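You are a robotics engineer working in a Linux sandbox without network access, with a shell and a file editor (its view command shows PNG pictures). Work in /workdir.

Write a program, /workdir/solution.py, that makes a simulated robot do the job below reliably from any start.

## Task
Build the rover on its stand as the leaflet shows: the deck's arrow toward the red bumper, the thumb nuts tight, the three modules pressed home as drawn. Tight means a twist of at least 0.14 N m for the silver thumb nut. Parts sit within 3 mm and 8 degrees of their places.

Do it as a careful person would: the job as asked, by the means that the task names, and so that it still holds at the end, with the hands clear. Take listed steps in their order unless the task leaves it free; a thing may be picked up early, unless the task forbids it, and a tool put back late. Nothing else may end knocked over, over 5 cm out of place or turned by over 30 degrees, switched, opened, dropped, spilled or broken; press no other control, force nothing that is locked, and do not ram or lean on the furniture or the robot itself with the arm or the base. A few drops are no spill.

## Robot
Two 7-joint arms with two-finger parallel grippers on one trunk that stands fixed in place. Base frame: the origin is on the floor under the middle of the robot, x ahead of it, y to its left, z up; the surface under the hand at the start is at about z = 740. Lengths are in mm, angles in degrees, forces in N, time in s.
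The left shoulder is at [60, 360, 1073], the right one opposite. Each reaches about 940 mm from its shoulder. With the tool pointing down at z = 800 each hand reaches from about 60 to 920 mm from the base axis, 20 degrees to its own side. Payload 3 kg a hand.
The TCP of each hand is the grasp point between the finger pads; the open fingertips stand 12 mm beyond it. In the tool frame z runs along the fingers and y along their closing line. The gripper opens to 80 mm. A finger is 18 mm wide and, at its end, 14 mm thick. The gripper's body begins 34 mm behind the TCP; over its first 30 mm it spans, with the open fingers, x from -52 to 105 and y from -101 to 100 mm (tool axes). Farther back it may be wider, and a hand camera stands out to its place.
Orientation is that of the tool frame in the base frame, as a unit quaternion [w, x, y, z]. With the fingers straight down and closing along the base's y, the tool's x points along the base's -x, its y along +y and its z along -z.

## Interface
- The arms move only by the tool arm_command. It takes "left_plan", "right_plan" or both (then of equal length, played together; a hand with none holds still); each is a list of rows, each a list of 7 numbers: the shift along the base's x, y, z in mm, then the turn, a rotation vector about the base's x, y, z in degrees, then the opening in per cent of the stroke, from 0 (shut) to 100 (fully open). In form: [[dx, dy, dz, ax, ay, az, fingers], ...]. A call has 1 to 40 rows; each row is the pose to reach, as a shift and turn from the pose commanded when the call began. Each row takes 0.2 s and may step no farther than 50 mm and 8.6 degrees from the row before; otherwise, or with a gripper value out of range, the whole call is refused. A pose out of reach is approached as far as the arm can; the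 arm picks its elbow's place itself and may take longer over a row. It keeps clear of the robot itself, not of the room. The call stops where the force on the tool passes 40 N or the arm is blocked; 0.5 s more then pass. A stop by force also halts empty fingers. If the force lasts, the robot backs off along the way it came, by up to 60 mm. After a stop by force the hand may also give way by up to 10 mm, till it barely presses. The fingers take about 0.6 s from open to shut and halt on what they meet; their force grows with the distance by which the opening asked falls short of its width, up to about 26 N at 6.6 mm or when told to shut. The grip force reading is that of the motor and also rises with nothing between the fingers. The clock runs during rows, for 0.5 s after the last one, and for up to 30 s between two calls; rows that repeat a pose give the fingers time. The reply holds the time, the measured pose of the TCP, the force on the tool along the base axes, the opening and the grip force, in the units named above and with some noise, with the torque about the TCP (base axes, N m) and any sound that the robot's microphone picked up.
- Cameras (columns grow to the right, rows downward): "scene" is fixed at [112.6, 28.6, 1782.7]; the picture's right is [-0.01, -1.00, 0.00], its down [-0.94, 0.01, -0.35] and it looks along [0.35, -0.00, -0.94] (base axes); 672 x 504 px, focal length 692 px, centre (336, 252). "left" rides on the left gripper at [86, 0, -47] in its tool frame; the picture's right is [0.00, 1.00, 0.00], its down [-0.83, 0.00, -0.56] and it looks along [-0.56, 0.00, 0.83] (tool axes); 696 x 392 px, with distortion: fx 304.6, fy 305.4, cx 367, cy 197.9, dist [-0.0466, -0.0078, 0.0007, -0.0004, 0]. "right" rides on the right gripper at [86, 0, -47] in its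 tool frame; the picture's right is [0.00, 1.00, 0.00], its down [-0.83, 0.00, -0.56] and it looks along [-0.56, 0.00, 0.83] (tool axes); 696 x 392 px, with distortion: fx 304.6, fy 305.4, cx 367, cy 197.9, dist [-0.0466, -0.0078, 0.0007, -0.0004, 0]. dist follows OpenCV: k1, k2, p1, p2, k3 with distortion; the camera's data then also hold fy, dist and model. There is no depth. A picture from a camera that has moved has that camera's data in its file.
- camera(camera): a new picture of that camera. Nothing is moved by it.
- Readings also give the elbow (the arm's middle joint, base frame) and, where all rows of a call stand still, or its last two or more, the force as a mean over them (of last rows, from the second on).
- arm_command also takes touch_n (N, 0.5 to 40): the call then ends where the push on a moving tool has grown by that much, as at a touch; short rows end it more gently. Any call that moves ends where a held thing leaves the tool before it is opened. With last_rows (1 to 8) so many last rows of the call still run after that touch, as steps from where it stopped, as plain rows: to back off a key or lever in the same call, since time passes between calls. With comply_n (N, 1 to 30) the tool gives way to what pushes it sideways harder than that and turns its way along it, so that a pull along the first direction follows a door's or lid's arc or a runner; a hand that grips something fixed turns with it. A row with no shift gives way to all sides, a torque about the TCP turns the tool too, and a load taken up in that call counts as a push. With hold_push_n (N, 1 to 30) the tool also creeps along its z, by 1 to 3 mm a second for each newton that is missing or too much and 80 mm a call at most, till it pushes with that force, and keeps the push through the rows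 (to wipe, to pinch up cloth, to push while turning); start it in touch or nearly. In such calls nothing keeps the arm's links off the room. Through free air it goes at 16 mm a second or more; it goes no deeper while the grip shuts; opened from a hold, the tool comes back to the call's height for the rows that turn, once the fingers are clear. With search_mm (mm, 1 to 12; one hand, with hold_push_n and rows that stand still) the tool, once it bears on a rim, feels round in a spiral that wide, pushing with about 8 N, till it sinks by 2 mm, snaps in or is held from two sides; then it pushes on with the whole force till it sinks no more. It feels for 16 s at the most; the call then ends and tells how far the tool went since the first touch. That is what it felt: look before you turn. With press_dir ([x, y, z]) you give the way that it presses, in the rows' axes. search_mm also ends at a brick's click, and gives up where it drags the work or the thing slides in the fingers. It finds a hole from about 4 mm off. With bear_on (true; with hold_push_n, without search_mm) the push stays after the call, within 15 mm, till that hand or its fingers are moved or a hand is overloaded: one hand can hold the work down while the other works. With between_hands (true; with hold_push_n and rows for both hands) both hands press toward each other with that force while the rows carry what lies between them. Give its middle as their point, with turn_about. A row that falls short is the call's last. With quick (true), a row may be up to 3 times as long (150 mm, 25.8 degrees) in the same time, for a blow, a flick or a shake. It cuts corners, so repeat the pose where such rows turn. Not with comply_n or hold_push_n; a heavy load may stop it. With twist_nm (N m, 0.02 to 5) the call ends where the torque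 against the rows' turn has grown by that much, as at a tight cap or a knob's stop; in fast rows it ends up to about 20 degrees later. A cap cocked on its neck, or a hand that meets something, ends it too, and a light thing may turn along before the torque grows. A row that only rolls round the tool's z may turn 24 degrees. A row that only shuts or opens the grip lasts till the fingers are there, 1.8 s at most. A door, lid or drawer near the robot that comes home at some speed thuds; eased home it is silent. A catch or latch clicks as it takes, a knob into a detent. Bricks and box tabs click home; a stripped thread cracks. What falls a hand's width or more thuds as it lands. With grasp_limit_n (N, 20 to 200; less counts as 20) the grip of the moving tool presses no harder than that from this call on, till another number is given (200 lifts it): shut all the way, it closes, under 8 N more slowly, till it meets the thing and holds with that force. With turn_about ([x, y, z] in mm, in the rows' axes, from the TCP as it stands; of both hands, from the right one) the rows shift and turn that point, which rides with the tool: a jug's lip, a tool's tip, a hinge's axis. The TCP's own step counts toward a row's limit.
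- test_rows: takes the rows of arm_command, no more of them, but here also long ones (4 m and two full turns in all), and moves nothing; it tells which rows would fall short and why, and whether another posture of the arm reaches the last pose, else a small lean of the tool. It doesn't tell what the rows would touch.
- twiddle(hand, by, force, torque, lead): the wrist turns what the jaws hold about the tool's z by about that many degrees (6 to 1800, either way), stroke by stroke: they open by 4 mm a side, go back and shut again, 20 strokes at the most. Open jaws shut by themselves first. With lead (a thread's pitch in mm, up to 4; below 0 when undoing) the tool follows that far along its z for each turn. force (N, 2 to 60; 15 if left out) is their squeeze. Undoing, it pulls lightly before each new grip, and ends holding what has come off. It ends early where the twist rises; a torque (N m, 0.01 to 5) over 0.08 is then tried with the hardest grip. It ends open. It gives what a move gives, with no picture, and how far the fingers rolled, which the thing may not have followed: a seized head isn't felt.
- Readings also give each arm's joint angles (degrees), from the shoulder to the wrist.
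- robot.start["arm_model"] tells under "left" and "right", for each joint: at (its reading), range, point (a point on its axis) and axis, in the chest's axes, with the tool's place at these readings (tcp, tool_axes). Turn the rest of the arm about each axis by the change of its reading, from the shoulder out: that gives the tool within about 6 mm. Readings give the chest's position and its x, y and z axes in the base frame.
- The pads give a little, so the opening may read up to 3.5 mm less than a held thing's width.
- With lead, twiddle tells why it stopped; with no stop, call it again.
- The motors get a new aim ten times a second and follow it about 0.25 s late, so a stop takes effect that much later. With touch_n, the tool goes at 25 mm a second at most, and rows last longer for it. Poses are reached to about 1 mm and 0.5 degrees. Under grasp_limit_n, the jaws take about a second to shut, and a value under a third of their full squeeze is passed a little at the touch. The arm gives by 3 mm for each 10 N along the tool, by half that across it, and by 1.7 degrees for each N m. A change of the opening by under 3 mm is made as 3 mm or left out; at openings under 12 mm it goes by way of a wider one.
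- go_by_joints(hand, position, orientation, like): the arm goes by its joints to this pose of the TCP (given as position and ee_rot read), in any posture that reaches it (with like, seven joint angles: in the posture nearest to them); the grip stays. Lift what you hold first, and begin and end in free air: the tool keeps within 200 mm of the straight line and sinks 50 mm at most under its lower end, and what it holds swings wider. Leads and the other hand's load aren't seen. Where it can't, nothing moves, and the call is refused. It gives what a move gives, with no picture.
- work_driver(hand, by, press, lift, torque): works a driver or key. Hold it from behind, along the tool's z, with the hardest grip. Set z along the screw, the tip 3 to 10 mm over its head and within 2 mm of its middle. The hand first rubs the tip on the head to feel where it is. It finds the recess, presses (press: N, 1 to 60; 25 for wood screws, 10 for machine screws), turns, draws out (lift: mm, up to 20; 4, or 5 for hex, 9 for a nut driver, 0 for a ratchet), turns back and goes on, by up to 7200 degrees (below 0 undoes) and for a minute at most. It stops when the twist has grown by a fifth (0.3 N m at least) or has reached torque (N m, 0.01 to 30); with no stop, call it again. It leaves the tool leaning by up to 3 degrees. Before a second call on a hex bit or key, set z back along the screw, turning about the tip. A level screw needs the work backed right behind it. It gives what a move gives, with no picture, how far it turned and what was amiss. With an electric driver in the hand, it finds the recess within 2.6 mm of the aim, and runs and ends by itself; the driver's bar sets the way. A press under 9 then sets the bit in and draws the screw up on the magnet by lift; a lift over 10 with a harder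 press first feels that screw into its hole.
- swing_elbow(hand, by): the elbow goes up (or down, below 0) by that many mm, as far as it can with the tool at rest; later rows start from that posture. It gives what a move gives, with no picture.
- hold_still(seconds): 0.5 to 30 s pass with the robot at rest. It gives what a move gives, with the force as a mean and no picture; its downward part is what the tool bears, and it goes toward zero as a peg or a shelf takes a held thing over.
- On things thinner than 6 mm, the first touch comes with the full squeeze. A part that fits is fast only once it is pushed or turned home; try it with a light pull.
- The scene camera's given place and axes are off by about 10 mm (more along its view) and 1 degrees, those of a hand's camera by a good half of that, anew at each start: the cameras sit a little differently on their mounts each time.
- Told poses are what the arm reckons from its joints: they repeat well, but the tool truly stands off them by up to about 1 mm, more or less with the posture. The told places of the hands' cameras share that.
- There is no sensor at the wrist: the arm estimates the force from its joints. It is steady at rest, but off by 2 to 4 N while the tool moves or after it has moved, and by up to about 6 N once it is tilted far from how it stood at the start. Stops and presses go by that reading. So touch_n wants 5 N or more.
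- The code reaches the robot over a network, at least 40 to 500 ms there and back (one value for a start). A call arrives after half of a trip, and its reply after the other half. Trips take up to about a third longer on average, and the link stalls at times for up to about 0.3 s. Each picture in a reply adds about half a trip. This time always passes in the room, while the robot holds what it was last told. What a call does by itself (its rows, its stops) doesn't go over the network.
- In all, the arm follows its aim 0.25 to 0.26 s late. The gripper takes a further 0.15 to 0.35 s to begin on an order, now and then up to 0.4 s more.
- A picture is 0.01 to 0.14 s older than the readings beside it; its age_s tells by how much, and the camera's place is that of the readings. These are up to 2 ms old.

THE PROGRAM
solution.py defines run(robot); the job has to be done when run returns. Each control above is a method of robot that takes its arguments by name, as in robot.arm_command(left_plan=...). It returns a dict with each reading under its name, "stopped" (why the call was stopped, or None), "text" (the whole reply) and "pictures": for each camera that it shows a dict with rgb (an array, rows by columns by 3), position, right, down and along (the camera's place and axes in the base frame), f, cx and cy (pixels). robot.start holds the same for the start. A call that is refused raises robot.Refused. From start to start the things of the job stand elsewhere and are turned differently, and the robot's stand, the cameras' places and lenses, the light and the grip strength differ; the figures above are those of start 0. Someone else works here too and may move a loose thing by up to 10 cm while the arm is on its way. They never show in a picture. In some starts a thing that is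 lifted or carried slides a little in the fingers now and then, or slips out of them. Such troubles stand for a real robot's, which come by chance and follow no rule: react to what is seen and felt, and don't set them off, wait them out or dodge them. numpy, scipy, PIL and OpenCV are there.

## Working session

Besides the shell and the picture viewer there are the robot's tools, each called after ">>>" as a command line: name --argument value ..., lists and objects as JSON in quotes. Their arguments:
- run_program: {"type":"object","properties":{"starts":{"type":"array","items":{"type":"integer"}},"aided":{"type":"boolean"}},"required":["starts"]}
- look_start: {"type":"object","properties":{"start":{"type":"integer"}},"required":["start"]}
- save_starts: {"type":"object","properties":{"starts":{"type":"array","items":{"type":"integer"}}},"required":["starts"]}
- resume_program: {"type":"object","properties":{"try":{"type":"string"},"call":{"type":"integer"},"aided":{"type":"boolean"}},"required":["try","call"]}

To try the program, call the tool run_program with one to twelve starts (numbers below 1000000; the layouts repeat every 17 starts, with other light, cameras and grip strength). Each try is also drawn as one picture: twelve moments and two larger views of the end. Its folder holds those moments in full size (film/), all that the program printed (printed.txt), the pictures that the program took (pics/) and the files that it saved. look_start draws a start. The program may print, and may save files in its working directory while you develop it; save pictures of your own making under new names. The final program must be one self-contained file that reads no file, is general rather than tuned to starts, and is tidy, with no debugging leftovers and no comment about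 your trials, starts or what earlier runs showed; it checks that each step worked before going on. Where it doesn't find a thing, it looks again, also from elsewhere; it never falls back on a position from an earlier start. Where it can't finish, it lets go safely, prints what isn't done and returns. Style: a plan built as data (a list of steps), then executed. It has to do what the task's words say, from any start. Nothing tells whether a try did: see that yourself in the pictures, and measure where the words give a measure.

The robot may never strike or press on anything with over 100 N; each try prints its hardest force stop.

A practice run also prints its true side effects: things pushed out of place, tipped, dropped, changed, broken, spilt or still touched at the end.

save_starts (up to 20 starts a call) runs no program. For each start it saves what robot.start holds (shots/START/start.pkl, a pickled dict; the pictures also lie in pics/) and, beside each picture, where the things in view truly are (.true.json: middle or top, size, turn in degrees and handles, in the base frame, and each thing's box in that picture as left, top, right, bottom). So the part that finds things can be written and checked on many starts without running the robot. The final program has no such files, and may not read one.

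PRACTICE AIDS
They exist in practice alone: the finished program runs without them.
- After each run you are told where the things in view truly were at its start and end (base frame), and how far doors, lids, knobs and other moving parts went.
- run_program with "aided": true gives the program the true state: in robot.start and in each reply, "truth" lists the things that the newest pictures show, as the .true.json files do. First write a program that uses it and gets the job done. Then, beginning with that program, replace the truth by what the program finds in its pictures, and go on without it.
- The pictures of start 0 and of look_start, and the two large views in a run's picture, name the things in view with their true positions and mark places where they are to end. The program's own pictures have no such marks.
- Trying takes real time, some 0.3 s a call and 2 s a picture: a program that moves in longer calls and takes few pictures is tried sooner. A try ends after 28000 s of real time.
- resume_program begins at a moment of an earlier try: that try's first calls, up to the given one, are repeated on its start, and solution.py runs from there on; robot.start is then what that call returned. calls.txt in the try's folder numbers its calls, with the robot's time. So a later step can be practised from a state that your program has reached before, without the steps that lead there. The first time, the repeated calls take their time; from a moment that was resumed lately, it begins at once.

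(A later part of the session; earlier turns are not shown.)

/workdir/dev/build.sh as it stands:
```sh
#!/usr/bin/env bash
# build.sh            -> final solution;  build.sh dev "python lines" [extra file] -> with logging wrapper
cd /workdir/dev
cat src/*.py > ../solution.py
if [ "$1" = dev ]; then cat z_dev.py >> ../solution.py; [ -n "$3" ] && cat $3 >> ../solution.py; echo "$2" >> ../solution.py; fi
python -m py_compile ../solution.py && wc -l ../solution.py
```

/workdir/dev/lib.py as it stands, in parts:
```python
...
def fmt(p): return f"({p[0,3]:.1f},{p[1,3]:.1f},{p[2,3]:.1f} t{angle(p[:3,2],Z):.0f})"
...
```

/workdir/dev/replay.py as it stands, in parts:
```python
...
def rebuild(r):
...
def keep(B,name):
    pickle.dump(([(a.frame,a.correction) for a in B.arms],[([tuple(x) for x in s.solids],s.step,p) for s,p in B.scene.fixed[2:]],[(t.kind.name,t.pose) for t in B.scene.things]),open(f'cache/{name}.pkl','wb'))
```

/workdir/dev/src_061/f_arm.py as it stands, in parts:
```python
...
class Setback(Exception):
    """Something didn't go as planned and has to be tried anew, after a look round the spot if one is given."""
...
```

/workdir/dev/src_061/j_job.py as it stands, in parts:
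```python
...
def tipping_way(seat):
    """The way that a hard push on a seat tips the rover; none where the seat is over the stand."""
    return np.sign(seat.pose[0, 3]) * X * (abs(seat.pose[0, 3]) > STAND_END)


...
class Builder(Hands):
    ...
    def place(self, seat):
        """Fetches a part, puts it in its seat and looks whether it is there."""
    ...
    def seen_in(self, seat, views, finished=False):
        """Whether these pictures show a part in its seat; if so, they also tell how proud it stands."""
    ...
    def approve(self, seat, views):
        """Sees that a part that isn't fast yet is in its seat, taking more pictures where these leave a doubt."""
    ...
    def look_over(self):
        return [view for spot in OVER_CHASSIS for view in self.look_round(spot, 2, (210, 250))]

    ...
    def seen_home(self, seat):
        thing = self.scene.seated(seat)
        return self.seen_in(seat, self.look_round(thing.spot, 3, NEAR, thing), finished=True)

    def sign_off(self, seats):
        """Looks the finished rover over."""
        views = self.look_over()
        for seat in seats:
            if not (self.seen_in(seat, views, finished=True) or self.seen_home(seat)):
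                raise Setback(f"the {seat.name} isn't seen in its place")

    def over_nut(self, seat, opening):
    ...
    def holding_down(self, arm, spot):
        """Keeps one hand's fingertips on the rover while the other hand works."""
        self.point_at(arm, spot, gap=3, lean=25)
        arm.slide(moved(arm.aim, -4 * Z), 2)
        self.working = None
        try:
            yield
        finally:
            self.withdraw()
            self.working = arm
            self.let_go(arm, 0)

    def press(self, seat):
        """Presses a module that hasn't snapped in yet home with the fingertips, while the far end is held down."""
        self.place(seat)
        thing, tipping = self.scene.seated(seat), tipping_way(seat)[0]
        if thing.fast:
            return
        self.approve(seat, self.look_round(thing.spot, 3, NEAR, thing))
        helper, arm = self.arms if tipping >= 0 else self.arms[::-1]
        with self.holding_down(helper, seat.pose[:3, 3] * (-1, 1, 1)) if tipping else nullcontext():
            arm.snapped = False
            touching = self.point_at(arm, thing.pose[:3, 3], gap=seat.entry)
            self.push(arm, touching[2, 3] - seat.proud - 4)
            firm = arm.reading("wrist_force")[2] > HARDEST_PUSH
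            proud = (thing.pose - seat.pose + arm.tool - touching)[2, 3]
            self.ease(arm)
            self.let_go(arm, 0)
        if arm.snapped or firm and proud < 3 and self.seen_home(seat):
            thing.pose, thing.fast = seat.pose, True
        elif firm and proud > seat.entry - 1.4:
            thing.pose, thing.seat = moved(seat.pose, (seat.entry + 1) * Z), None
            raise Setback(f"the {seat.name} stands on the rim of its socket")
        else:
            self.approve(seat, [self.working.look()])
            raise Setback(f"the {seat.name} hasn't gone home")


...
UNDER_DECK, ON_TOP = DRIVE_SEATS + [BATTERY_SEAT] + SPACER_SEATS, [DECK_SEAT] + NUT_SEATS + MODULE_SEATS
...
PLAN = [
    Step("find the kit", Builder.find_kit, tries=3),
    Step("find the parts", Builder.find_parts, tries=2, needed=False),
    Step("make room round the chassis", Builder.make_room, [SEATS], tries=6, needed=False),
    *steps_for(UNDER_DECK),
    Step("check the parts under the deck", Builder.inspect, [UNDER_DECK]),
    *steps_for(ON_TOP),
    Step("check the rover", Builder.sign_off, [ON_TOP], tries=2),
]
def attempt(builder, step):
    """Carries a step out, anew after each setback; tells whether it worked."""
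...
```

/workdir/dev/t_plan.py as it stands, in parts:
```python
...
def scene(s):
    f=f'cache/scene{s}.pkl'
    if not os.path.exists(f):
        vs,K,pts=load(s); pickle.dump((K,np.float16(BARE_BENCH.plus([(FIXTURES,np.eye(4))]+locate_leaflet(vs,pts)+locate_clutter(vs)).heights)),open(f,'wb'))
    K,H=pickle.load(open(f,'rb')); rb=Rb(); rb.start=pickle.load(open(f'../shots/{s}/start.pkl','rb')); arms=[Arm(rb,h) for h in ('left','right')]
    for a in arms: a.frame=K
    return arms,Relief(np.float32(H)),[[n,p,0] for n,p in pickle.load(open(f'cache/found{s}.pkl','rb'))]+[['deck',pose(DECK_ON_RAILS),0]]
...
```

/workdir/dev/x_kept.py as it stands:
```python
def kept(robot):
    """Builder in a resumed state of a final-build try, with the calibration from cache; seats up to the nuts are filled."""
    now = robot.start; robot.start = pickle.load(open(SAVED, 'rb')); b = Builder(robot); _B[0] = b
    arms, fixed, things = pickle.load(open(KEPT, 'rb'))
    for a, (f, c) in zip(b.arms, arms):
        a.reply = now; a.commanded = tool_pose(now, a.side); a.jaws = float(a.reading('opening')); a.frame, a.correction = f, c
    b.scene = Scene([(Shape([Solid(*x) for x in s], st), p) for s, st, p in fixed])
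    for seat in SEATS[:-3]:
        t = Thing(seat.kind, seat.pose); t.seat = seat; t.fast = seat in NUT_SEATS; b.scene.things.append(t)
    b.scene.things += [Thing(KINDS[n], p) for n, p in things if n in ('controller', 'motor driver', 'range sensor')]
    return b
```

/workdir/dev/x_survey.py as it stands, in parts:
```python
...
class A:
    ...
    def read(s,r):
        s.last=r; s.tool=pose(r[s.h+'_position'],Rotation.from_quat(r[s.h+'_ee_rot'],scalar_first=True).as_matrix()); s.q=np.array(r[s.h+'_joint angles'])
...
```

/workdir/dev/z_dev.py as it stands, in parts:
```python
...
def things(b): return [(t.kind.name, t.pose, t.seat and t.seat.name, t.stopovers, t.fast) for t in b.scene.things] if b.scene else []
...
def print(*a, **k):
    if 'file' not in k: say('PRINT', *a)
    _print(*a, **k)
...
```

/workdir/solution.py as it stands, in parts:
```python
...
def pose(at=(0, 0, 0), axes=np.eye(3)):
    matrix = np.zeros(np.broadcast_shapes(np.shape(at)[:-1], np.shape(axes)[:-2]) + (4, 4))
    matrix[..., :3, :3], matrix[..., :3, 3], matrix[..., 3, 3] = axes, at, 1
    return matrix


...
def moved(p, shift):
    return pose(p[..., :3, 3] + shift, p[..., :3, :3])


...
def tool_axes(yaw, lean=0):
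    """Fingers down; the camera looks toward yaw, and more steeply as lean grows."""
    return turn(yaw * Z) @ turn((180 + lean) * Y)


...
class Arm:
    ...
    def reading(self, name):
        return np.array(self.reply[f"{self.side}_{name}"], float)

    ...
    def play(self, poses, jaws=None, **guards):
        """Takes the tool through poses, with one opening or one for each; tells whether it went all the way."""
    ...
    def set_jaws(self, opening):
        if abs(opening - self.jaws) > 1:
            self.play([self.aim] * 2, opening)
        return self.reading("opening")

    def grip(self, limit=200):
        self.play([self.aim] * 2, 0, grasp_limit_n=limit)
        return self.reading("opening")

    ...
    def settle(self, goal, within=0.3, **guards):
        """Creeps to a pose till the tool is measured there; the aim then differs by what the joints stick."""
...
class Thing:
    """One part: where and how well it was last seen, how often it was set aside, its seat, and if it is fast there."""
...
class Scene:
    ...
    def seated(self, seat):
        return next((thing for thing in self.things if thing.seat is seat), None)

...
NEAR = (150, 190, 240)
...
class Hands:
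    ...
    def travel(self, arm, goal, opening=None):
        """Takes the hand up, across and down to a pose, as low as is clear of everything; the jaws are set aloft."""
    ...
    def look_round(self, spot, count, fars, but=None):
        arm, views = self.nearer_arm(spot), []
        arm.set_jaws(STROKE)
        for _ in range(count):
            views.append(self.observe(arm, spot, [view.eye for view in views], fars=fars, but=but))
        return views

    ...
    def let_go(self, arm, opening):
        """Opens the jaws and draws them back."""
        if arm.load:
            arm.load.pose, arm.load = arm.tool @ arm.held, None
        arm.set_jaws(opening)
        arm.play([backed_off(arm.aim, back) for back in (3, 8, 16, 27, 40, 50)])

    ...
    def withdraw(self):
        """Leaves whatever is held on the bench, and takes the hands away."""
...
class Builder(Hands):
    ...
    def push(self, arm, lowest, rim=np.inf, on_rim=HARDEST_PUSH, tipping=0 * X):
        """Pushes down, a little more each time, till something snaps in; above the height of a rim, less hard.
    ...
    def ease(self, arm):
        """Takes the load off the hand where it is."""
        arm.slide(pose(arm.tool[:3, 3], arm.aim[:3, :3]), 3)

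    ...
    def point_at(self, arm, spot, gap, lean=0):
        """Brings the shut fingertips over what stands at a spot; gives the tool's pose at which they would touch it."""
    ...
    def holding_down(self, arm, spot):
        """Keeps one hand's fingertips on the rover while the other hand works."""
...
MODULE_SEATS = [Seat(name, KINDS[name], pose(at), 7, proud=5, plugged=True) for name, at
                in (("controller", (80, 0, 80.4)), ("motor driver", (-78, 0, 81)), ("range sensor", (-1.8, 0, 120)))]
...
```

```bash
cd /workdir/dev; python - <<'E'
from replay import *
B=rebuild('61/1190'); keep(B,'k1190'); print([(t.kind.name,fmt(t.pose)) for t in B.scene.things if t.kind.count==1])
E
tail -5 ../runs/060_start1034/solution.py; cat src/i_hands.py
```

```text
[('deck', '(255.5,19.9,22.3 t0)'), ('battery', '(-93.3,-90.7,17.8 t2)'), ('controller', '(110.3,-74.9,17.3 t2)'), ('range sensor', '(271.7,114.3,5.5 t89)'), ('motor driver', '(226.5,-64.2,16.7 t30)')]
    b.scene.things = [t for t in b.scene.things if t.seat or t.kind.name == 'motor driver']
    b.scene.things.append(Thing(KINDS['range sensor'], pose((-280, -92.5, 38))))
    attempt(b, Step('press the controller', Builder.press, [seat], 4))
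    b.withdraw()
SAVED="/workdir/shots/1034/start.pkl"; KEPT="/workdir/dev/cache/k1034.pkl"


# ---------------------------------------------------------------- moving, looking, taking and leaving

# Where each hand looks on its own side of the table: x, y, and the camera's yaw and lean.
SURVEY = [(150, -60, -70, 5), (380, -30, -60, 10), (360, -140, 0, 28), (200, -140, 0, 12), (50, -140, 0, 28),
          (20, 0, 80, -12), (180, -130, 90, 10), (330, 20, 100, 10), (370, 90, 160, 28), (210, 90, 180, 16),
          (50, 100, 180, 28), (230, -60, 170, 48)]
NEAR = (150, 190, 240)
# The most that the wrist reads under the weight of a part, the reading's error included.
HEAVIEST_PART = 7
# The push at which a hand that is coming down has met something unforeseen.
BUMP = 18
# From this y on, a load is well away from the table's near edge.
INLAND = -115


def hand_points(arm, tools):
    """Points on the hand and its load, for each tool pose."""
    points = [carried(tools, PALM_SHELL), finger_points(tools, arm.reading("opening"))]
    return np.concatenate(points + ([carried(tools @ arm.held, arm.load.kind.skin)] if arm.load else []), 1)


class Hands:
    """The two arms at the table, of which one works at a time."""

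    def __init__(self, robot):
        self.arms, self.scene, self.working = [Arm(robot, "left"), Arm(robot, "right")], None, None
        self.refused = robot.Refused

    def rest_pose(self, arm):
        return inverse(arm.frame) @ pose((400, 400 * arm.outside, 1200), tool_axes(0))

    def lookout(self, arm, ahead=520, aside=220):
        return inverse(arm.frame) @ pose((ahead, aside * arm.outside, 1120), tool_axes(0, 18))

    def by_turn(self):
        """The arms, the one at work first."""
        return sorted(self.arms, key=lambda arm: arm is not self.working)

    def nearer_arm(self, spot):
        return max(self.arms, key=lambda arm: arm.outside * outward(arm.frame, spot)[1] + 160 * (arm is self.working))

    def retire(self):
        if self.working:
            self.travel(self.working, self.rest_pose(self.working))
        self.working = None

    def travel(self, arm, goal, opening=None):
        """Takes the hand up, across and down to a pose, as low as is clear of everything; the jaws are set aloft."""
        if arm is not self.working:
            self.retire()
            self.working = arm
        relief, shares = self.scene.relief(arm.load).wider[15], np.linspace(0, 1, 30)[:, None]
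        near = abs(arm.posture(goal) - arm.reading("joint angles")).max() < 12
        for rise in range(0, 260, 12):
            level = min(arm.aim[2, 3], goal[2, 3]) + rise
            first, last = (moved(end, max(level - end[2, 3], 0) * Z) for end in (arm.aim, goal))
            if near:
                way = stepped(first, shares * difference(first, last))
            else:
                joints = arm.reading("joint angles") + (arm.posture(first) - arm.posture(arm.aim) + 180) % 360 - 180
                way = inverse(arm.frame) @ arm.linkage.forward(joints + shares * (arm.posture(last) - joints))[0]
            if headroom(relief, hand_points(arm, way)).min() > (6 if near else 24):
                break
        free = apart(arm.aim, first)[0] < 1 or arm.slide(first, 25 if arm.load else 35)
        free = free and (arm.slide(last, 20) if near else arm.cross(last))
        if free and opening is not None:
            arm.set_jaws(opening)
        if not (free and (apart(last, goal)[0] < 1 or arm.slide(goal, 14, touch_n=BUMP))):
            raise arm.stoppage()

    def way_inland(self, arm, tool):
        """Tool poses that take the load from near the table's edge in over the mat, as low as is clear."""
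        short = INLAND - outward(tool @ arm.held, arm.load.kind.shape.middle)[1]
        relief, shares = self.scene.relief(arm.load).wider[6], np.linspace(0, 1, 10)
        for rise, far, aside in itertools.product(range(0, 41, 10), (short, 0.7 * short), (0, -0.7, 0.7)):
            way = moved(tool, rise * Z + np.outer(shares, far * (Y + aside * X) + 10 * Z))
            if far > 15 and headroom(relief, hand_points(arm, way)).min() > 8 and np.isfinite(arm.strain(way).max()):
                return [way[0]] * bool(rise) + [way[-1]]
        return []

    def carry(self, arm, goal):
        """Takes the load to a pose; near the table's edge it is kept low, so that it wouldn't fall off."""
        leaving, (over, *arriving) = self.way_inland(arm, arm.aim), self.way_inland(arm, goal)[::-1] + [goal]
        if not all(arm.slide(tool, 20) for tool in leaving):
            raise arm.stoppage()
        self.travel(arm, over)
        if not all(arm.slide(tool, 20, touch_n=BUMP) for tool in arriving):
            raise arm.stoppage()

    def observe(self, arm, spot, eyes=(), then=None, fars=NEAR, but=None):
        """A picture of a spot from where nothing hides it, and from another side than the given eyes."""
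        tools = np.array([arm.viewpoint(spot, far, tool_axes(yaw, lean))
                          for far in fars for yaw in range(0, 360, 15) for lean in (-16, 0, 14, 28)])
        relief, sights = self.scene.relief(but), arm.eyes(tools) - spot
        costs = arm.strain(tools) + length(sights) / 60 + 3 * ramp(angle(sights, Z), 32, 60)
        costs += 20 * ramp(headroom(relief.wider[15], hand_points(arm, tools)), 25, 10)
        for shift in 8 * directions(6) * (1, 1, 0):
            costs += 0.6 * (clearance(relief, spot + shift + np.linspace(0.08, 0.9, 40)[:, None] * sights[:, None]) < 0)
        for eye in eyes:
            costs += 3 * ramp(angle(sights, eye - spot), 50, 10)
        postures = arm.linkage.solve(arm.frame @ tools)[0]
        costs += abs(postures - (arm.reading("joint angles") if then is None else arm.posture(then))).max(1) / 150
        if np.isinf(costs.min()):
            raise Setback(f"the {arm.side} hand can't get a look at the place")
        self.travel(arm, tools[costs.argmin()])
        return arm.look()

    def look_round(self, spot, count, fars, but=None):
        arm, views = self.nearer_arm(spot), []
        arm.set_jaws(STROKE)
        for _ in range(count):
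            views.append(self.observe(arm, spot, [view.eye for view in views], fars=fars, but=but))
        return views

    def sweep(self, arm, turned=0):
        """Pictures of one hand's side of the table."""
        views = []
        for x, y, yaw, lean in SURVEY:
            spot, leans = np.array([-arm.outside * x, y, 15]), lean + np.array([0, -8, 8, -16, 16, -28, 28])
            tools = np.array([arm.viewpoint(spot, 230, tool_axes(90 - arm.outside * yaw + turned + more, tilt))
                              for more in (0, 25, -25) for tilt in leans])
            clear = headroom(self.scene.relief().wider[15], hand_points(arm, tools)) > 25
            for tool in tools[clear & (arm.strain(tools) < 1.5)][:1]:
                self.travel(arm, tool)
                arm.set_jaws(STROKE)
                views.append(arm.look())
        return views

    def refind(self, thing, views):
        """Corrects a part's pose from new pictures, and from more in case of doubt; one that is gone is struck off."""
        kind, others, relief = thing.kind, self.scene.bodies(thing), self.scene.relief(thing)
        finding = confirm(kind, thing.pose, views, others)
        if not (finding and credible(finding)):
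            for _ in range(2):
                eyes = [view.eye for view in views]
                views = views + [self.observe(self.working, thing.spot, eyes, fars=NEAR[1:], but=thing)]
            finding = confirm(kind, thing.pose, views, others)
        if not (finding and credible(finding) and finding.share > 0.62):
            finding = identify(thing.spot, [kind], views, others, relief) or finding
        lenient = kind.round or thing in self.scene.once_lost
        if not (finding and (credible(finding) or lenient and plausible(finding) or borne_out(finding, views, others))):
            self.scene.lose(thing)
            raise Setback(f"the {kind.name} isn't where it was")
        thing.pose = likest(kind, thing.pose, at_rest(finding, views, others, relief).pose)

    def take(self, thing, transfer):
        """Looks at a part from two sides, grasps it as planned and lifts it."""
        arm, kind, planned, (_, tool, opening) = transfer.arm, thing.kind, thing.pose, transfer.pick
        ready = backed_off(tool, 50)
        views = [self.observe(arm, thing.spot, [arm.eyes(ready)], ready, but=thing)]
        arm.set_jaws(opening)
        self.travel(arm, ready)
        self.refind(thing, views + [arm.look()])
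        shifts = np.array(list(itertools.product((0, -1, 1, -2, 2), (0, -0.8, 0.8), (0, -0.7, -1.4, -2.1))))
        tools = thing.pose @ inverse(planned) @ tool @ pose(shifts)
        relief = self.scene.relief(thing)
        costs = crowding(relief, tools, opening) + pinching(relief, tools, transfer.width) + 0.6 * length(shifts)
        mm, degrees = apart(planned, thing.pose)
        if mm > 8 or degrees > 12 or np.isinf(costs.min()):
            raise Setback(f"the {kind.name} lies otherwise than it seemed")
        tool = tools[costs.argmin()]
        if apart(arm.aim, ready)[0] > 1:
            self.travel(arm, ready)
        self.scene.shunned.append(tool)
        if not (arm.settle(backed_off(tool, 20), 0.7) and arm.settle(tool, 0.5, touch_n=14)):
            raise Setback(f"the fingers met something beside the {kind.name}", thing.spot)
        arm.load = thing
        width = arm.grip()
        arm.held = moved(transfer.held, inward(arm.tool, tools[0, :3, 3]) * (1, 0, 1))
        if not -3.6 < width - transfer.width < 1.5:
            self.let_go(arm, opening)
            raise Setback(f"the jaws missed the {kind.name}", thing.spot)
        self.lift(arm, way_out(kind, thing.pose, tool, width, relief), opening)
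        self.scene.shunned.pop()

    def lift(self, arm, shift, opening):
        """Draws the load out and up, and weighs it on the way: where more than the part comes along, it is put back."""
        thing, start, out = arm.load, arm.aim, moved(arm.aim, shift)
        for poses in (moved(start, np.array([0.3 * shift, 0.6 * shift, shift, shift + 5 * Z])),
                      moved(out, np.outer((12, 20), Z))):
            if not arm.play(poses):
                raise Setback(f"the {thing.kind.name} didn't come up", thing.spot)
            if arm.reading("wrist_force")[2] < -HEAVIEST_PART:
                arm.slide(out, 3)
                arm.slide(start, 3)
                self.let_go(arm, opening)
                raise Setback(f"something came up with the {thing.kind.name}", thing.spot)

    def let_go(self, arm, opening):
        """Opens the jaws and draws them back."""
        if arm.load:
            arm.load.pose, arm.load = arm.tool @ arm.held, None
        arm.set_jaws(opening)
        arm.play([backed_off(arm.aim, back) for back in (3, 8, 16, 27, 40, 50)])

    def study_load(self, arm):
        """Takes a picture and corrects from it how the load sits in the fingers."""
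        view, kind = arm.look(), arm.load.kind
        if view.opening < 4:
            raise Setback(f"the {kind.name} has slipped out")
        others = [(shape, inverse(view.tool) @ where) for shape, where in self.scene.bodies(arm.load)]
        view.placed(view.told_tool, arm.correction)
        arm.held = fit_held(kind, arm.held, view, others)
        return view.placed(arm.frame, arm.correction)

    def set_down(self, arm, put):
        """Stands the load on the bench, with the tool about as planned."""
        self.carry(arm, moved(put.tool, 22 * Z))
        self.study_load(arm)
        thing, relief = arm.load, self.scene.relief(arm.load)
        down = min(headroom(relief, outward(arm.aim @ arm.held, thing.kind.skin)) + 0.6,
                   headroom(relief, finger_points(arm.aim[None], put.opening))[0] - 0.5)
        arm.slide(moved(arm.aim, -down * Z), 5, touch_n=12)
        self.let_go(arm, put.opening)
        thing.pose = toppled(thing.kind, thing.pose, relief)

    def set_aside(self, arm):
        """Leaves the load, as it is held now, at a free place or else where it came from."""
        kind, relief = arm.load.kind, self.scene.relief(arm.load)
        stops = [(number, stop) for number, rest in enumerate(kind.steady_rests)
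                 for stop in stops_for(kind, rest, arm.tool[:3, 3], relief, 40)]
        dislikes, stops = map(np.array, zip(*stops, (8, arm.load.pose)))
        tools = moved(stops @ inverse(arm.held), np.array([0, 2, 5, 9, 16])[:, None, None] * Z)
        costs = slant(-tools[..., 2, 2]) + np.arange(5)[:, None] ** 1.5 + dislikes
        reach, = best_reaches(relief, [arm], tools.reshape(1, -1, 4, 4), arm.reading("opening")[None],
                              costs.reshape(1, -1))
        if np.isinf(reach.cost[0]):
            raise Setback(f"there is no place to set the {kind.name} down")
        self.set_down(arm, Reach(*(column[0] for column in reach)))

    def drag(self, thing):
        """Drags a part that no hand can grasp into the open, under the fingertips; tells whether there was a way."""
        way = best_drag(thing.kind, thing.pose, self.scene.relief(thing), self.by_turn())
        if way:
            _, arm, tool, opening, shift = way
            self.travel(arm, backed_off(tool, 50), opening)
            self.scene.shunned.append(tool)
            if arm.settle(moved(tool, 3.5 * Z), 0.7, touch_n=10):
                arm.sink(tool[2, 3] - 2, 1.2)
                arm.slide(moved(arm.aim, shift), 4, touch_n=14)
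                thing.pose = moved(thing.pose, shift)
            arm.slide(moved(arm.tool, 4 * Z), 4)
            self.let_go(arm, opening)
        return bool(way)

    def recover(self):
        """After a setback: brings the working hand into free air, with nothing in it."""
        arm = self.working
        if not arm:
            return
        arm.pause(1.5)
        if arm.load and arm.reading("opening") < 4:
            arm.load.pose = lowered(arm.load.kind, arm.tool @ arm.held, self.scene.relief(arm.load))
            self.scene.lose(arm.load)
            arm.load = None
        if arm.load and apart(arm.tool @ arm.held, arm.load.pose)[0] < 5:
            self.let_go(arm, arm.reading("opening") + 6)
        if headroom(self.scene.relief(arm.load).wider[15], hand_points(arm, arm.tool[None]))[0] < 20:
            arm.slide(moved(arm.tool, 45 * Z) if arm.load else backed_off(arm.tool, 35), 8)
        if arm.load:
            self.study_load(arm)
            self.set_aside(arm)

    def withdraw(self):
        """Leaves whatever is held on the bench, and takes the hands away."""
        for _ in range(3):
            try:
                self.recover()
                return self.retire()
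            except (Setback, self.refused) as trouble:
                print(f"take the hands away: {trouble}")
```

```bash
cd /workdir/dev; cat > x_1190.py <<'E'
exec(open('/workdir/dev/x_kept.py').read())
def tell(b, what):
    r = b.arms[1].robot.camera(camera='right')
    for x in r.get('truth', []):
        if x['name'] in ('motor driver', 'rover controller', 'range sensor', 'rover deck'):
            print(what, {k: v for k, v in x.items() if k in ('name', 'centre', 'yaw', 'tilt', 'foot_top_z')})
def _run(robot):
    b = kept(robot); b.scene.things = [t for t in b.scene.things if t.seat]
    for seat in MODULE_SEATS:
        t = Thing(seat.kind, seat.pose); t.seat = seat; t.fast = True; b.scene.things.append(t)
    b.working = b.arms[1]; seat = MODULE_SEATS[1]; thing = b.scene.seated(seat)
    tell(b, 'as left:')
    arm = b.arms[1]; arm.set_jaws(80)
    tool = pose(seat.pose[:3, 3] + (0, 3.1, 9), tool_axes(180))
    b.travel(arm, moved(tool, 40 * Z), 28); arm.settle(tool, 0.5, touch_n=14)
    print('grip', arm.grip(), arm.reading('wrist_force'))
    for k in range(3):
        arm.play([moved(arm.aim, 0.7 * Z)] * 2); print('pull', fmt(arm.tool), arm.reading('wrist_force'), [l for l in arm.reply['text'].splitlines() if 'heard' in l])
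    b.ease(arm); b.let_go(arm, 28)
    b.look_round(thing.spot, 1, NEAR, thing); tell(b, 'after pull:')
    helper, arm = b.arms[::-1]
    with b.holding_down(helper, seat.pose[:3, 3] * (-1, 1, 1)):
        arm.snapped = False
        touching = b.point_at(arm, thing.pose[:3, 3], gap=seat.entry)
        b.push(arm, touching[2, 3] - seat.proud - 4)
        print('pressed', arm.snapped, arm.reading('wrist_force'), (arm.tool - touching)[2, 3])
        b.ease(arm); b.let_go(arm, 0)
    b.look_round(thing.spot, 1, NEAR, thing); tell(b, 'after press:')
    b.withdraw()
E
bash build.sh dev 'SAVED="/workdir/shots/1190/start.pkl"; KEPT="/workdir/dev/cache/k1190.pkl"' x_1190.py
```

```text
2649 ../solution.py
```

>>> resume_program --try "061_start1190" --call 1238 --aided true

```text
start 1190: the program ran to its end; ended at 1941 s after 62 calls; force stops 0; side effects: none; picture: runs/063_start1190/film.png
truly, at the start (base frame, mm): wheel drive middle [543.0, 297.0, 768.0], turned -74.0 degrees; wheel drive middle [451.0, 284.0, 768.0], turned -122.0 degrees; wheel drive middle [660.0, 140.0, 763.0], turned -35.0 degrees; wheel drive middle [426.0, 183.0, 768.0], turned 38.0 degrees; rover battery middle [467.0, 25.0, 757.0], turned -18.0 degrees; deck spacer middle [371.0, -132.0, 760.0], turned -82.0 degrees; deck spacer middle [627.0, -137.0, 760.0], turned -90.0 degrees; deck spacer middle [478.0, -243.0, 760.0], turned -12.0 degrees; deck spacer middle [693.0, -419.0, 752.0], turned 33.0 degrees; rover deck middle [578.0, -323.0, 781.0], turned -90.0 degrees; silver thumb nut middle [352.0, 108.0, 750.0], turned 91.0 degrees; silver thumb nut middle [405.0, -285.0, 754.0], turned -3.0 degrees; silver thumb nut middle [427.0, -137.0, 754.0],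 turned -80.0 degrees; silver thumb nut middle [500.0, -105.0, 754.0], turned 88.0 degrees; motor driver middle [493.0, -294.0, 757.0], turned 30.0 degrees; rover controller middle [483.0, -177.0, 754.0], turned -7.0 degrees
truly, at the end (base frame, mm): wheel drive middle [591.0, -153.0, 793.0], turned 90.0 degrees; wheel drive middle [523.0, -152.0, 793.0], turned -91.0 degrees; wheel drive middle [525.0, 16.0, 793.0], turned -90.0 degrees; wheel drive middle [593.0, 15.0, 793.0], turned 89.0 degrees; rover battery middle [559.0, -68.0, 793.0], turned 89.0 degrees; deck spacer middle [523.0, -28.0, 794.0], turned -48.0 degrees; deck spacer middle [594.0, -29.0, 794.0], turned -16.0 degrees; deck spacer middle [594.0, -109.0, 794.0], turned -24.0 degrees; deck spacer middle [522.0, -109.0, 794.0], turned -69.0 degrees; rover deck middle [558.0, -69.0, 827.0], turned -90.0 degrees; silver thumb nut middle [522.0, -108.0, 815.0], turned -179.0 degrees; silver thumb nut middle [523.0, -28.0, 815.0], turned 99.0 degrees; silver thumb nut middle [595.0, -29.0, 815.0], turned -73.0 degrees; silver thumb nut middle [594.0, -109.0, 815.0], turned -127.0 degrees; motor driver middle [559.0, 9.0, 820.0], turned -90.0 degrees; rover controller middle [559.0, -149.0, 817.0], turned -91.0 degrees
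as left: {'name': 'rover deck', 'centre': [558.0, -69.0, 827.0], 'yaw': -90.0, 'tilt': 0, 'foot_top_z': [806.0, 848.0]}
as left: {'name': 'motor driver', 'centre': [558.0, 10.0, 821.0], 'yaw': -90.0, 'tilt': 6, 'foot_top_z': [810.0, 833.0]}
as left: {'name': 'rover controller', 'centre': [559.0, -149.0, 817.0], 'yaw': -90.0, 'tilt': 1, 'foot_top_z': [811.0, 824.0]}
grip 15.2 [-1.5 -4.8 11.3]
pull (-78.4,3.9,92.4 t180) [ 0.2 -4.7  9.8] []
pull (-78.2,3.9,92.5 t180) [ 0.9 -4.3  7.9] []
pull (-78.2,3.9,92.5 t180) [ 0.9 -4.5  7.8] []
after pull: {'name': 'rover deck', 'centre': [558.0, -68.0, 827.0], 'yaw': -90.0, 'tilt': 0, 'foot_top_z': [806.0, 848.0]}
after pull: {'name': 'motor driver', 'centre': [558.0, 10.0, 820.0], 'yaw': -90.0, 'tilt': 0, 'foot_top_z': [811.0, 830.0]}
after pull: {'name': 'rover controller', 'centre': [559.0, -148.0, 817.0], 'yaw': -91.0, 'tilt': 1, 'foot_top_z': [811.0, 824.0]}
pressed False [-6.7  4.5 33. ] -1.3704706774226452
after press: {'name': 'rover deck', 'centre': [558.0, -69.0, 827.0], 'yaw': -90.0, 'tilt': 0, 'foot_top_z': [806.0, 848.0]}
after press: {'name': 'motor driver', 'centre': [559.0, 9.0, 820.0], 'yaw': -90.0, 'tilt': 0, 'foot_top_z': [811.0, 830.0]}
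after press: {'name': 'rover controller', 'centre': [559.0, -149.0, 817.0], 'yaw': -91.0, 'tilt': 1, 'foot_top_z': [811.0, 824.0]}
```

```bash
cd /workdir; grep -n "NOTE\|PRINT" runs/063_start1190/log.txt | cut -c1-220 | head -40; sed -n 1,32p runs/063_start1190/log.txt | cut -c1-170
```

```text
1:#1 PRINT as left: {'name': 'rover deck', 'centre': [558.0, -69.0, 827.0], 'yaw': -90.0, 'tilt': 0, 'foot_top_z': [806.0, 848.0]}
2:#1 PRINT as left: {'name': 'motor driver', 'centre': [558.0, 10.0, 821.0], 'yaw': -90.0, 'tilt': 6, 'foot_top_z': [810.0, 833.0]}
3:#1 PRINT as left: {'name': 'rover controller', 'centre': [559.0, -149.0, 817.0], 'yaw': -90.0, 'tilt': 1, 'foot_top_z': [811.0, 824.0]}
12:#8 PRINT grip 15.2 [-1.5 -4.8 11.3]
14:#9 PRINT pull (-78.4,3.9,92.4 t180) [ 0.2 -4.7  9.8] []
16:#10 PRINT pull (-78.2,3.9,92.5 t180) [ 0.9 -4.3  7.9] []
18:#11 PRINT pull (-78.2,3.9,92.5 t180) [ 0.9 -4.5  7.8] []
25:#19 PRINT after pull: {'name': 'rover deck', 'centre': [558.0, -68.0, 827.0], 'yaw': -90.0, 'tilt': 0, 'foot_top_z': [806.0, 848.0]}
26:#19 PRINT after pull: {'name': 'motor driver', 'centre': [558.0, 10.0, 820.0], 'yaw': -90.0, 'tilt': 0, 'foot_top_z': [811.0, 830.0]}
27:#19 PRINT after pull: {'name': 'rover controller', 'centre': [559.0, -148.0, 817.0], 'yaw': -91.0, 'tilt': 1, 'foot_top_z': [811.0, 824.0]}
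60:#48 PRINT pressed False [-6.7  4.5 33. ] -1.3704706774226452
70:#60 PRINT after press: {'name': 'rover deck', 'centre': [558.0, -69.0, 827.0], 'yaw': -90.0, 'tilt': 0, 'foot_top_z': [806.0, 848.0]}
71:#60 PRINT after press: {'name': 'motor driver', 'centre': [559.0, 9.0, 820.0], 'yaw': -90.0, 'tilt': 0, 'foot_top_z': [811.0, 830.0]}
72:#60 PRINT after press: {'name': 'rover controller', 'centre': [559.0, -149.0, 817.0], 'yaw': -91.0, 'tilt': 1, 'foot_top_z': [811.0, 824.0]}
#1 PRINT as left: {'name': 'rover deck', 'centre': [558.0, -69.0, 827.0], 'yaw': -90.0, 'tilt': 0, 'foot_top_z': [806.0, 848.0]}
#1 PRINT as left: {'name': 'motor driver', 'centre': [558.0, 10.0, 821.0], 'yaw': -90.0, 'tilt': 6, 'foot_top_z': [810.0, 833.0]}
#1 PRINT as left: {'name': 'rover controller', 'centre': [559.0, -149.0, 817.0], 'yaw': -90.0, 'tilt': 1, 'foot_top_z': [811.0, 824.0]}
#2   . arm r 2 [567.5, 2.4, 918.8] F [1.6, -2.2, -1.8] M [0.14, 0.17, -0.09] op 80.0 0.0 q[36, 23, 0, 110, 0, 46, 95] 0.8s
#3   . go_ r 0 [561.9, 9.9, 918.4] F [0.9, -3.0, -1.9] M [0.27, 0.09, 0.01] op 80.0 0.1 q[35, 23, 1, 110, 0, 46, -53] 2.7s
#4   . arm r 2 [561.7, 10.0, 918.3] F [0.7, -1.5, -0.6] M [0.06, 0.1, 0.05] op 28.1 0.2 q[35, 23, 1, 110, 0, 46, -53] 0.9s
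#5   . arm r 5 [561.5, 10.0, 870.0] F [1.4, -2.6, -0.3] M [0.19, 0.12, 0.08] op 28.1 0.1 q[35, 28, 1, 111, -1, 41, -52] 1.7s
#6   . arm r 8 [561.2, 10.2, 834.8] F [-0.7, -3.8, 7.5] M [0.06, 0.33, -0.06] op 28.1 0.0 q[34, 32, 1, 110, -1, 37, -52] 3.8s
#7   . arm r 1 [561.9, 10.0, 833.2] F [-2.9, -5.2, 12.4] M [0.03, 0.34, -0.04] op 28.1 0.1 q[34, 32, 1, 110, -1, 37, -52] 2.8s
#7   settle False 2 -0.0 0.4 2.7 0.1 -0.1 -0.1
#8   . arm r 2 [562.4, 10.4, 832.8] F [-1.5, -4.8, 11.3] M [0.17, 0.27, -0.04] op 15.2 34.2 q[35, 32, 1, 110, -1, 37, -52] 5.7s
#8 PRINT grip 15.2 [-1.5 -4.8 11.3]
#9   . arm r 2 [562.3, 10.4, 832.9] F [0.2, -4.7, 9.8] M [0.22, 0.25, -0.03] op 15.2 33.3 q[34, 32, 1, 110, -1, 37, -52] 3.6s
#9 PRINT pull (-78.4,3.9,92.4 t180) [ 0.2 -4.7  9.8] []
#10   . arm r 2 [562.3, 10.2, 833.0] F [0.9, -4.3, 7.9] M [0.3, 0.22, -0.04] op 15.2 33.0 q[34, 32, 1, 110, -1, 36, -52] 3.6s
#10 PRINT pull (-78.2,3.9,92.5 t180) [ 0.9 -4.3  7.9] []
#11   . arm r 2 [562.3, 10.2, 833.0] F [0.9, -4.5, 7.8] M [0.31, 0.22, -0.03] op 15.2 33.6 q[34, 32, 1, 110, -1, 36, -52] 3.6s
#11 PRINT pull (-78.2,3.9,92.5 t180) [ 0.9 -4.5  7.8] []
#12   . arm r 3 [562.3, 10.0, 833.2] F [1.5, -2.8, -0.4] M [0.31, 0.16, -0.03] op 15.2 34.0 q[34, 32, 1, 110, -1, 37, -52] 4.3s
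#13   . arm r 2 [562.3, 10.0, 833.2] F [1.9, -2.1, -1.5] M [0.2, 0.2, 0.01] op 28.5 0.1 q[34, 32, 1, 110, -1, 37, -52] 3.9s
#14   . arm r 6 [562.6, 9.9, 883.0] F [-0.1, -3.3, -3.5] M [0.26, -0.01, -0.04] op 28.5 0.1 q[34, 26, 2, 110, -1, 42, -52] 2.8s
#15   . arm r 2 [562.6, 9.8, 883.3] F [-0.1, -3.2, -3.3] M [0.25, -0.02, -0.04] op 79.6 0.1 q[34, 26, 2, 110, -1, 42, -52] 1.1s
#16   . arm r 3 [554.0, 21.3, 900.0] F [1.6, -2.5, -2.0] M [0.21, 0.2, 0.04] op 79.6 0.0 q[35, 25, 2, 110, -1, 44, -51] 0.8s
#18   look
#19 PRINT after pull: {'name': 'rover deck', 'centre': [558.0, -68.0, 827.0], 'yaw': -90.0, 'tilt': 0, 'foot_top_z': [806.0, 848.0]}
#19 PRINT after pull: {'name': 'motor driver', 'centre': [558.0, 10.0, 820.0], 'yaw': -90.0, 'tilt': 0, 'foot_top_z': [811.0, 830.0]}
#19 PRINT after pull: {'name': 'rover controller', 'centre': [559.0, -148.0, 817.0], 'yaw': -91.0, 'tilt': 1, 'foot_top_z': [811.0, 824.0]}
#20   . go_ r 0 [559.0, -142.9, 887.6] F [1.9, -2.9, -2.3] M [0.27, 0.31, 0.08] op 79.6 0.0 q[17, 14, 2, 131, 44, 33, -107] 1.5s
#21   . arm r 2 [559.0, -142.8, 887.6] F [1.8, -2.9, -2.4] M [0.28, 0.31, 0.08] op 0.0 26.7 q[17, 14, 2, 131, 44, 33, -107] 1.1s
#22   . arm r 2 [558.9, -142.7, 875.3] F [2.0, -3.5, -1.9] M [0.42, 0.18, 0.14] op 0.0 26.6 q[17, 16, 3, 131, 46, 32, -109] 0.8s
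#23   . arm r 7 [559.2, -142.6, 840.5] F [1.6, -2.0, -0.2] M [0.12, 0.14, 0.13] op 0.0 26.6 q[16, 21, 4, 130, 49, 29, -113] 1.3s
#24   . arm r 1 [558.4, -143.3, 839.9] F [1.5, -3.2, -1.4] M [0.35, 0.19, 0.2] op 0.0 26.6 q[16, 21, 4, 130, 49, 28, -113] 0.6s
```

```bash
cd /workdir/dev; python - <<'E'
p='src/j_job.py'; s=open(p).read()
def sub(a,b):
    global s
    assert s.count(a)==1,a
    s=s.replace(a,b)
sub('''        """Looks the finished rover over."""
        views = self.look_over()
        for seat in seats:
            if not (self.seen_in(seat, views, finished=True) or self.seen_home(seat)):
                raise Setback(f"the {seat.name} isn't seen in its place")
''','''        """Looks the finished rover over; a module that has snapped in askew is pressed once more."""
        views = self.look_over()
        for seat in seats:
            if self.seen_in(seat, views, finished=True) or self.seen_home(seat):
                continue
            if seat.plugged and self.seen_in(seat, views):
                self.bear_on(seat)
                raise Setback(f"the {seat.name} sat askew and has been pressed once more")
            raise Setback(f"the {seat.name} isn't seen in its place")
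''')
sub('''    def press(self, seat):
        """Presses a module that hasn't snapped in yet home with the fingertips, while the far end is held down."""
        self.place(seat)
        thing, tipping = self.scene.seated(seat), tipping_way(seat)[0]
        if thing.fast:
            return
        self.approve(seat, self.look_round(thing.spot, 3, NEAR, thing))
        helper, arm''','''    def bear_on(self, seat):
        """Presses on a module with the fingertips, while the far end is held down.

        Tells whether it snapped in, whether the push was firm, and how proud the module stood under it.
        """
        thing, tipping = self.scene.seated(seat), tipping_way(seat)[0]
        helper, arm''')
sub('''            self.let_go(arm, 0)
        if arm.snapped or firm and proud < 3''','''            self.let_go(arm, 0)
        return arm.snapped, firm, proud

    def press(self, seat):
        """Presses a module home that hasn't snapped in yet."""
        self.place(seat)
        thing = self.scene.seated(seat)
        if thing.fast:
            return
        self.approve(seat, self.look_round(thing.spot, 3, NEAR, thing))
        snapped, firm, proud = self.bear_on(seat)
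        if snapped or firm and proud < 3''')
sub('Builder.sign_off, [ON_TOP], tries=2)','Builder.sign_off, [ON_TOP], tries=3)')
open(p,'w').write(s)
E
diff src_061/j_job.py src/j_job.py
cat > x_1190b.py <<'E'
exec(open('/workdir/dev/x_kept.py').read())
def tell(b, what):
    r = b.arms[1].robot.camera(camera='scene')
    for x in r.get('truth', []):
        if x['name'] in ('motor driver', 'rover controller', 'range sensor', 'rover deck'):
            print(what, {k: v for k, v in x.items() if k in ('name', 'centre', 'yaw', 'tilt', 'foot_top_z')})
def _run(robot):
    b = kept(robot); b.scene.things = [t for t in b.scene.things if t.seat]
    for seat in MODULE_SEATS:
        t = Thing(seat.kind, seat.pose); t.seat = seat; t.fast = True; b.scene.things.append(t)
    b.working = b.arms[1]
    tell(b, 'before:')
    print('check passed:', attempt(b, PLAN[-1]))
    b.withdraw(); tell(b, 'after:')
E
bash build.sh dev 'SAVED="/workdir/shots/1190/start.pkl"; KEPT="/workdir/dev/cache/k1190.pkl"' x_1190b.py
```

```text
336c336
<         """Looks the finished rover over."""
---
>         """Looks the finished rover over; a module that has snapped in askew is pressed once more."""
339,340c339,344
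<             if not (self.seen_in(seat, views, finished=True) or self.seen_home(seat)):
<                 raise Setback(f"the {seat.name} isn't seen in its place")
---
>             if self.seen_in(seat, views, finished=True) or self.seen_home(seat):
>                 continue
>             if seat.plugged and self.seen_in(seat, views):
>                 self.bear_on(seat)
>                 raise Setback(f"the {seat.name} sat askew and has been pressed once more")
>             raise Setback(f"the {seat.name} isn't seen in its place")
424,426c428,432
<     def press(self, seat):
<         """Presses a module that hasn't snapped in yet home with the fingertips, while the far end is held down."""
<         self.place(seat)
---
>     def bear_on(self, seat):
>         """Presses on a module with the fingertips, while the far end is held down.
> 
>         Tells whether it snapped in, whether the push was firm, and how proud the module stood under it.
>         """
428,430d433
<         if thing.fast:
<             return
<         self.approve(seat, self.look_round(thing.spot, 3, NEAR, thing))
440c443,453
<         if arm.snapped or firm and proud < 3 and self.seen_home(seat):
---
>         return arm.snapped, firm, proud
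> 
>     def press(self, seat):
>         """Presses a module home that hasn't snapped in yet."""
>         self.place(seat)
>         thing = self.scene.seated(seat)
>         if thing.fast:
>             return
>         self.approve(seat, self.look_round(thing.spot, 3, NEAR, thing))
>         snapped, firm, proud = self.bear_on(seat)
>         if snapped or firm and proud < 3 and self.seen_home(seat):
497c510
<     Step("check the rover", Builder.sign_off, [ON_TOP], tries=2),
---
>     Step("check the rover", Builder.sign_off, [ON_TOP], tries=3),
2647 ../solution.py
```

>>> resume_program --try "061_start1190" --call 1238 --aided true

```text
start 1190: the program ran to its end; ended at 1885 s after 16 calls; force stops 0; side effects: none; picture: runs/064_start1190/film.png
truly, at the start (base frame, mm): wheel drive middle [543.0, 297.0, 768.0], turned -74.0 degrees; wheel drive middle [451.0, 284.0, 768.0], turned -122.0 degrees; wheel drive middle [660.0, 140.0, 763.0], turned -35.0 degrees; wheel drive middle [426.0, 183.0, 768.0], turned 38.0 degrees; rover battery middle [467.0, 25.0, 757.0], turned -18.0 degrees; deck spacer middle [371.0, -132.0, 760.0], turned -82.0 degrees; deck spacer middle [627.0, -137.0, 760.0], turned -90.0 degrees; deck spacer middle [478.0, -243.0, 760.0], turned -12.0 degrees; deck spacer middle [693.0, -419.0, 752.0], turned 33.0 degrees; rover deck middle [578.0, -323.0, 781.0], turned -90.0 degrees; silver thumb nut middle [352.0, 108.0, 750.0], turned 91.0 degrees; silver thumb nut middle [405.0, -285.0, 754.0], turned -3.0 degrees; silver thumb nut middle [427.0, -137.0, 754.0], turned -80.0 degrees; silver thumb nut middle [500.0, -105.0, 754.0], turned 88.0 degrees; motor driver middle [493.0, -294.0, 757.0],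 turned 30.0 degrees; rover controller middle [483.0, -177.0, 754.0], turned -7.0 degrees
truly, at the end (base frame, mm): wheel drive middle [592.0, -152.0, 793.0], turned 90.0 degrees; wheel drive middle [524.0, -152.0, 793.0], turned -90.0 degrees; wheel drive middle [524.0, 16.0, 793.0], turned -90.0 degrees; wheel drive middle [591.0, 16.0, 793.0], turned 90.0 degrees; deck spacer middle [522.0, -28.0, 794.0], turned -47.0 degrees; deck spacer middle [522.0, -108.0, 794.0], turned -69.0 degrees; rover deck middle [558.0, -69.0, 827.0], turned -90.0 degrees; silver thumb nut middle [522.0, -108.0, 815.0], turned -179.0 degrees; silver thumb nut middle [522.0, -28.0, 815.0], turned 100.0 degrees; silver thumb nut middle [594.0, -28.0, 815.0], turned -73.0 degrees; silver thumb nut middle [594.0, -108.0, 815.0], turned -126.0 degrees; motor driver middle [558.0, 10.0, 821.0], turned -90.0 degrees; rover controller middle [559.0, -149.0, 817.0], turned -90.0 degrees; range sensor middle [558.0, -70.0, 857.0], turned -90.0 degrees
before: {'name': 'rover deck', 'centre': [558.0, -69.0, 827.0], 'yaw': -90.0, 'tilt': 0, 'foot_top_z': [806.0, 848.0]}
before: {'name': 'motor driver', 'centre': [558.0, 10.0, 821.0], 'yaw': -90.0, 'tilt': 6, 'foot_top_z': [810.0, 833.0]}
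before: {'name': 'rover controller', 'centre': [559.0, -149.0, 817.0], 'yaw': -90.0, 'tilt': 1, 'foot_top_z': [811.0, 824.0]}
before: {'name': 'range sensor', 'centre': [558.0, -70.0, 857.0], 'yaw': -90.0, 'tilt': 0, 'foot_top_z': [841.0, 872.0]}
check passed: True
after: {'name': 'rover deck', 'centre': [558.0, -69.0, 827.0], 'yaw': -90.0, 'tilt': 0, 'foot_top_z': [806.0, 848.0]}
after: {'name': 'motor driver', 'centre': [558.0, 10.0, 821.0], 'yaw': -90.0, 'tilt': 6, 'foot_top_z': [810.0, 833.0]}
after: {'name': 'rover controller', 'centre': [559.0, -149.0, 817.0], 'yaw': -90.0, 'tilt': 1, 'foot_top_z': [811.0, 824.0]}
after: {'name': 'range sensor', 'centre': [558.0, -70.0, 857.0], 'yaw': -90.0, 'tilt': 0, 'foot_top_z': [841.0, 872.0]}
```

>>> save_starts --starts '[1192]'

```text
shots/1192: start.pkl, pics/000_scene.true.json, pics/000_right.true.json, pics/000_left.true.json
```

```bash
cd /workdir/dev; python - <<'E'
from replay import *
B=rebuild('61/1192'); keep(B,'k1192')
E
tail -4 ../runs/061_start1192/calls.txt; grep "confirm" ../runs/064_start1190/log.txt | tail -9
cat > x_1190b.py <<'E'
exec(open('/workdir/dev/x_kept.py').read())
def tell(b, what):
    r = b.arms[1].robot.camera(camera='scene')
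    print(what, [(x['name'][-6:], x['centre'], x['tilt']) for x in r.get('truth', []) if x['name'] in ('motor driver', 'rover controller', 'range sensor', 'rover deck')])
def _run(robot):
    b = kept(robot); b.scene.things = [t for t in b.scene.things if t.seat]
    for seat in MODULE_SEATS:
        t = Thing(seat.kind, seat.pose); t.seat = seat; t.fast = True; b.scene.things.append(t)
    b.working = min(b.arms, key=lambda a: a.tool[2, 3]); b.withdraw()
    tell(b, 'before:')
    for seat in [MODULE_SEATS[k] for k in WHICH]:
        print(seat.name, b.bear_on(seat))
    b.withdraw(); tell(b, 'after:')
    print('check passed:', attempt(b, PLAN[-1])); b.withdraw()
E
bash build.sh dev 'WHICH=[1]; SAVED="/workdir/shots/1190/start.pkl"; KEPT="/workdir/dev/cache/k1190.pkl"' x_1190b.py
```

```text
1261 1858.9 s hold_still
1262 1859.0 s camera
1263 1865.4 s hold_still
1264 1868.3 s go_by_joints
#13   confirm controller 1.03/0.63 0.0 0.1 0.2 0.1 -0.1 -0.3
#13   confirm controller 0.99/0.63 0.0 0.1 -2.3 0.1 -0.2 -0.4
#13   confirm controller 0.99/0.62 0.0 0.1 -4.7 0.1 -0.3 -0.5
#13   confirm motor driver 1.40/0.57 -0.7 0.2 0.4 -1.6 -5.7 -0.2
#13   confirm motor driver 1.41/0.57 -0.7 0.2 -2.0 -1.6 -5.7 -0.1
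#13   confirm motor driver 1.44/0.57 -0.7 0.2 -4.5 -1.6 -5.7 -0.1
#13   confirm range sensor 0.70/0.57 -0.4 -0.1 0.5 0.7 0.9 -0.1
#13   confirm range sensor 0.68/0.57 -0.4 -0.2 -1.8 0.7 0.5 0.1
#13   confirm range sensor 0.72/0.56 -0.4 -0.2 -4.2 1.1 0.3 0.3
2647 ../solution.py
```

>>> resume_program --try "061_start1190" --call 1238 --aided true

```text
start 1190: the program ran to its end; ended at 1940 s after 53 calls; force stops 0; side effects: none; picture: runs/066_start1190/film.png
truly, at the start (base frame, mm): wheel drive middle [543.0, 297.0, 768.0], turned -74.0 degrees; wheel drive middle [451.0, 284.0, 768.0], turned -122.0 degrees; wheel drive middle [660.0, 140.0, 763.0], turned -35.0 degrees; wheel drive middle [426.0, 183.0, 768.0], turned 38.0 degrees; rover battery middle [467.0, 25.0, 757.0], turned -18.0 degrees; deck spacer middle [371.0, -132.0, 760.0], turned -82.0 degrees; deck spacer middle [627.0, -137.0, 760.0], turned -90.0 degrees; deck spacer middle [478.0, -243.0, 760.0], turned -12.0 degrees; deck spacer middle [693.0, -419.0, 752.0], turned 33.0 degrees; rover deck middle [578.0, -323.0, 781.0], turned -90.0 degrees; silver thumb nut middle [352.0, 108.0, 750.0], turned 91.0 degrees; silver thumb nut middle [405.0, -285.0, 754.0], turned -3.0 degrees; silver thumb nut middle [427.0, -137.0, 754.0], turned -80.0 degrees; silver thumb nut middle [500.0, -105.0, 754.0], turned 88.0 degrees; motor driver middle [493.0, -294.0, 757.0], turned 30.0 degrees; rover controller middle [483.0, -177.0, 754.0], turned -7.0 degrees
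truly, at the end (base frame, mm): wheel drive middle [592.0, -152.0, 793.0], turned 90.0 degrees; wheel drive middle [524.0, -152.0, 793.0], turned -90.0 degrees; wheel drive middle [524.0, 16.0, 793.0], turned -90.0 degrees; wheel drive middle [591.0, 16.0, 793.0], turned 90.0 degrees; deck spacer middle [522.0, -28.0, 794.0], turned -47.0 degrees; deck spacer middle [522.0, -109.0, 794.0], turned -69.0 degrees; rover deck middle [558.0, -69.0, 827.0], turned -90.0 degrees; silver thumb nut middle [522.0, -108.0, 815.0], turned -178.0 degrees; silver thumb nut middle [522.0, -28.0, 815.0], turned 100.0 degrees; silver thumb nut middle [594.0, -28.0, 815.0], turned -73.0 degrees; silver thumb nut middle [594.0, -108.0, 815.0], turned -126.0 degrees; motor driver middle [557.0, 9.0, 820.0], turned -90.0 degrees; rover controller middle [559.0, -149.0, 817.0], turned -90.0 degrees; range sensor middle [558.0, -70.0, 857.0], turned -89.0 degrees
before: [('r deck', [558.0, -69.0, 827.0], 0), ('driver', [558.0, 10.0, 821.0], 6), ('roller', [559.0, -149.0, 817.0], 1), ('sensor', [558.0, -70.0, 857.0], 0)]
motor driver (False, np.True_, np.float64(-1.0704516925726466))
after: [('r deck', [558.0, -69.0, 827.0], 0), ('driver', [557.0, 9.0, 820.0], 0), ('roller', [559.0, -149.0, 817.0], 1), ('sensor', [558.0, -70.0, 857.0], 0)]
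check passed: True
```

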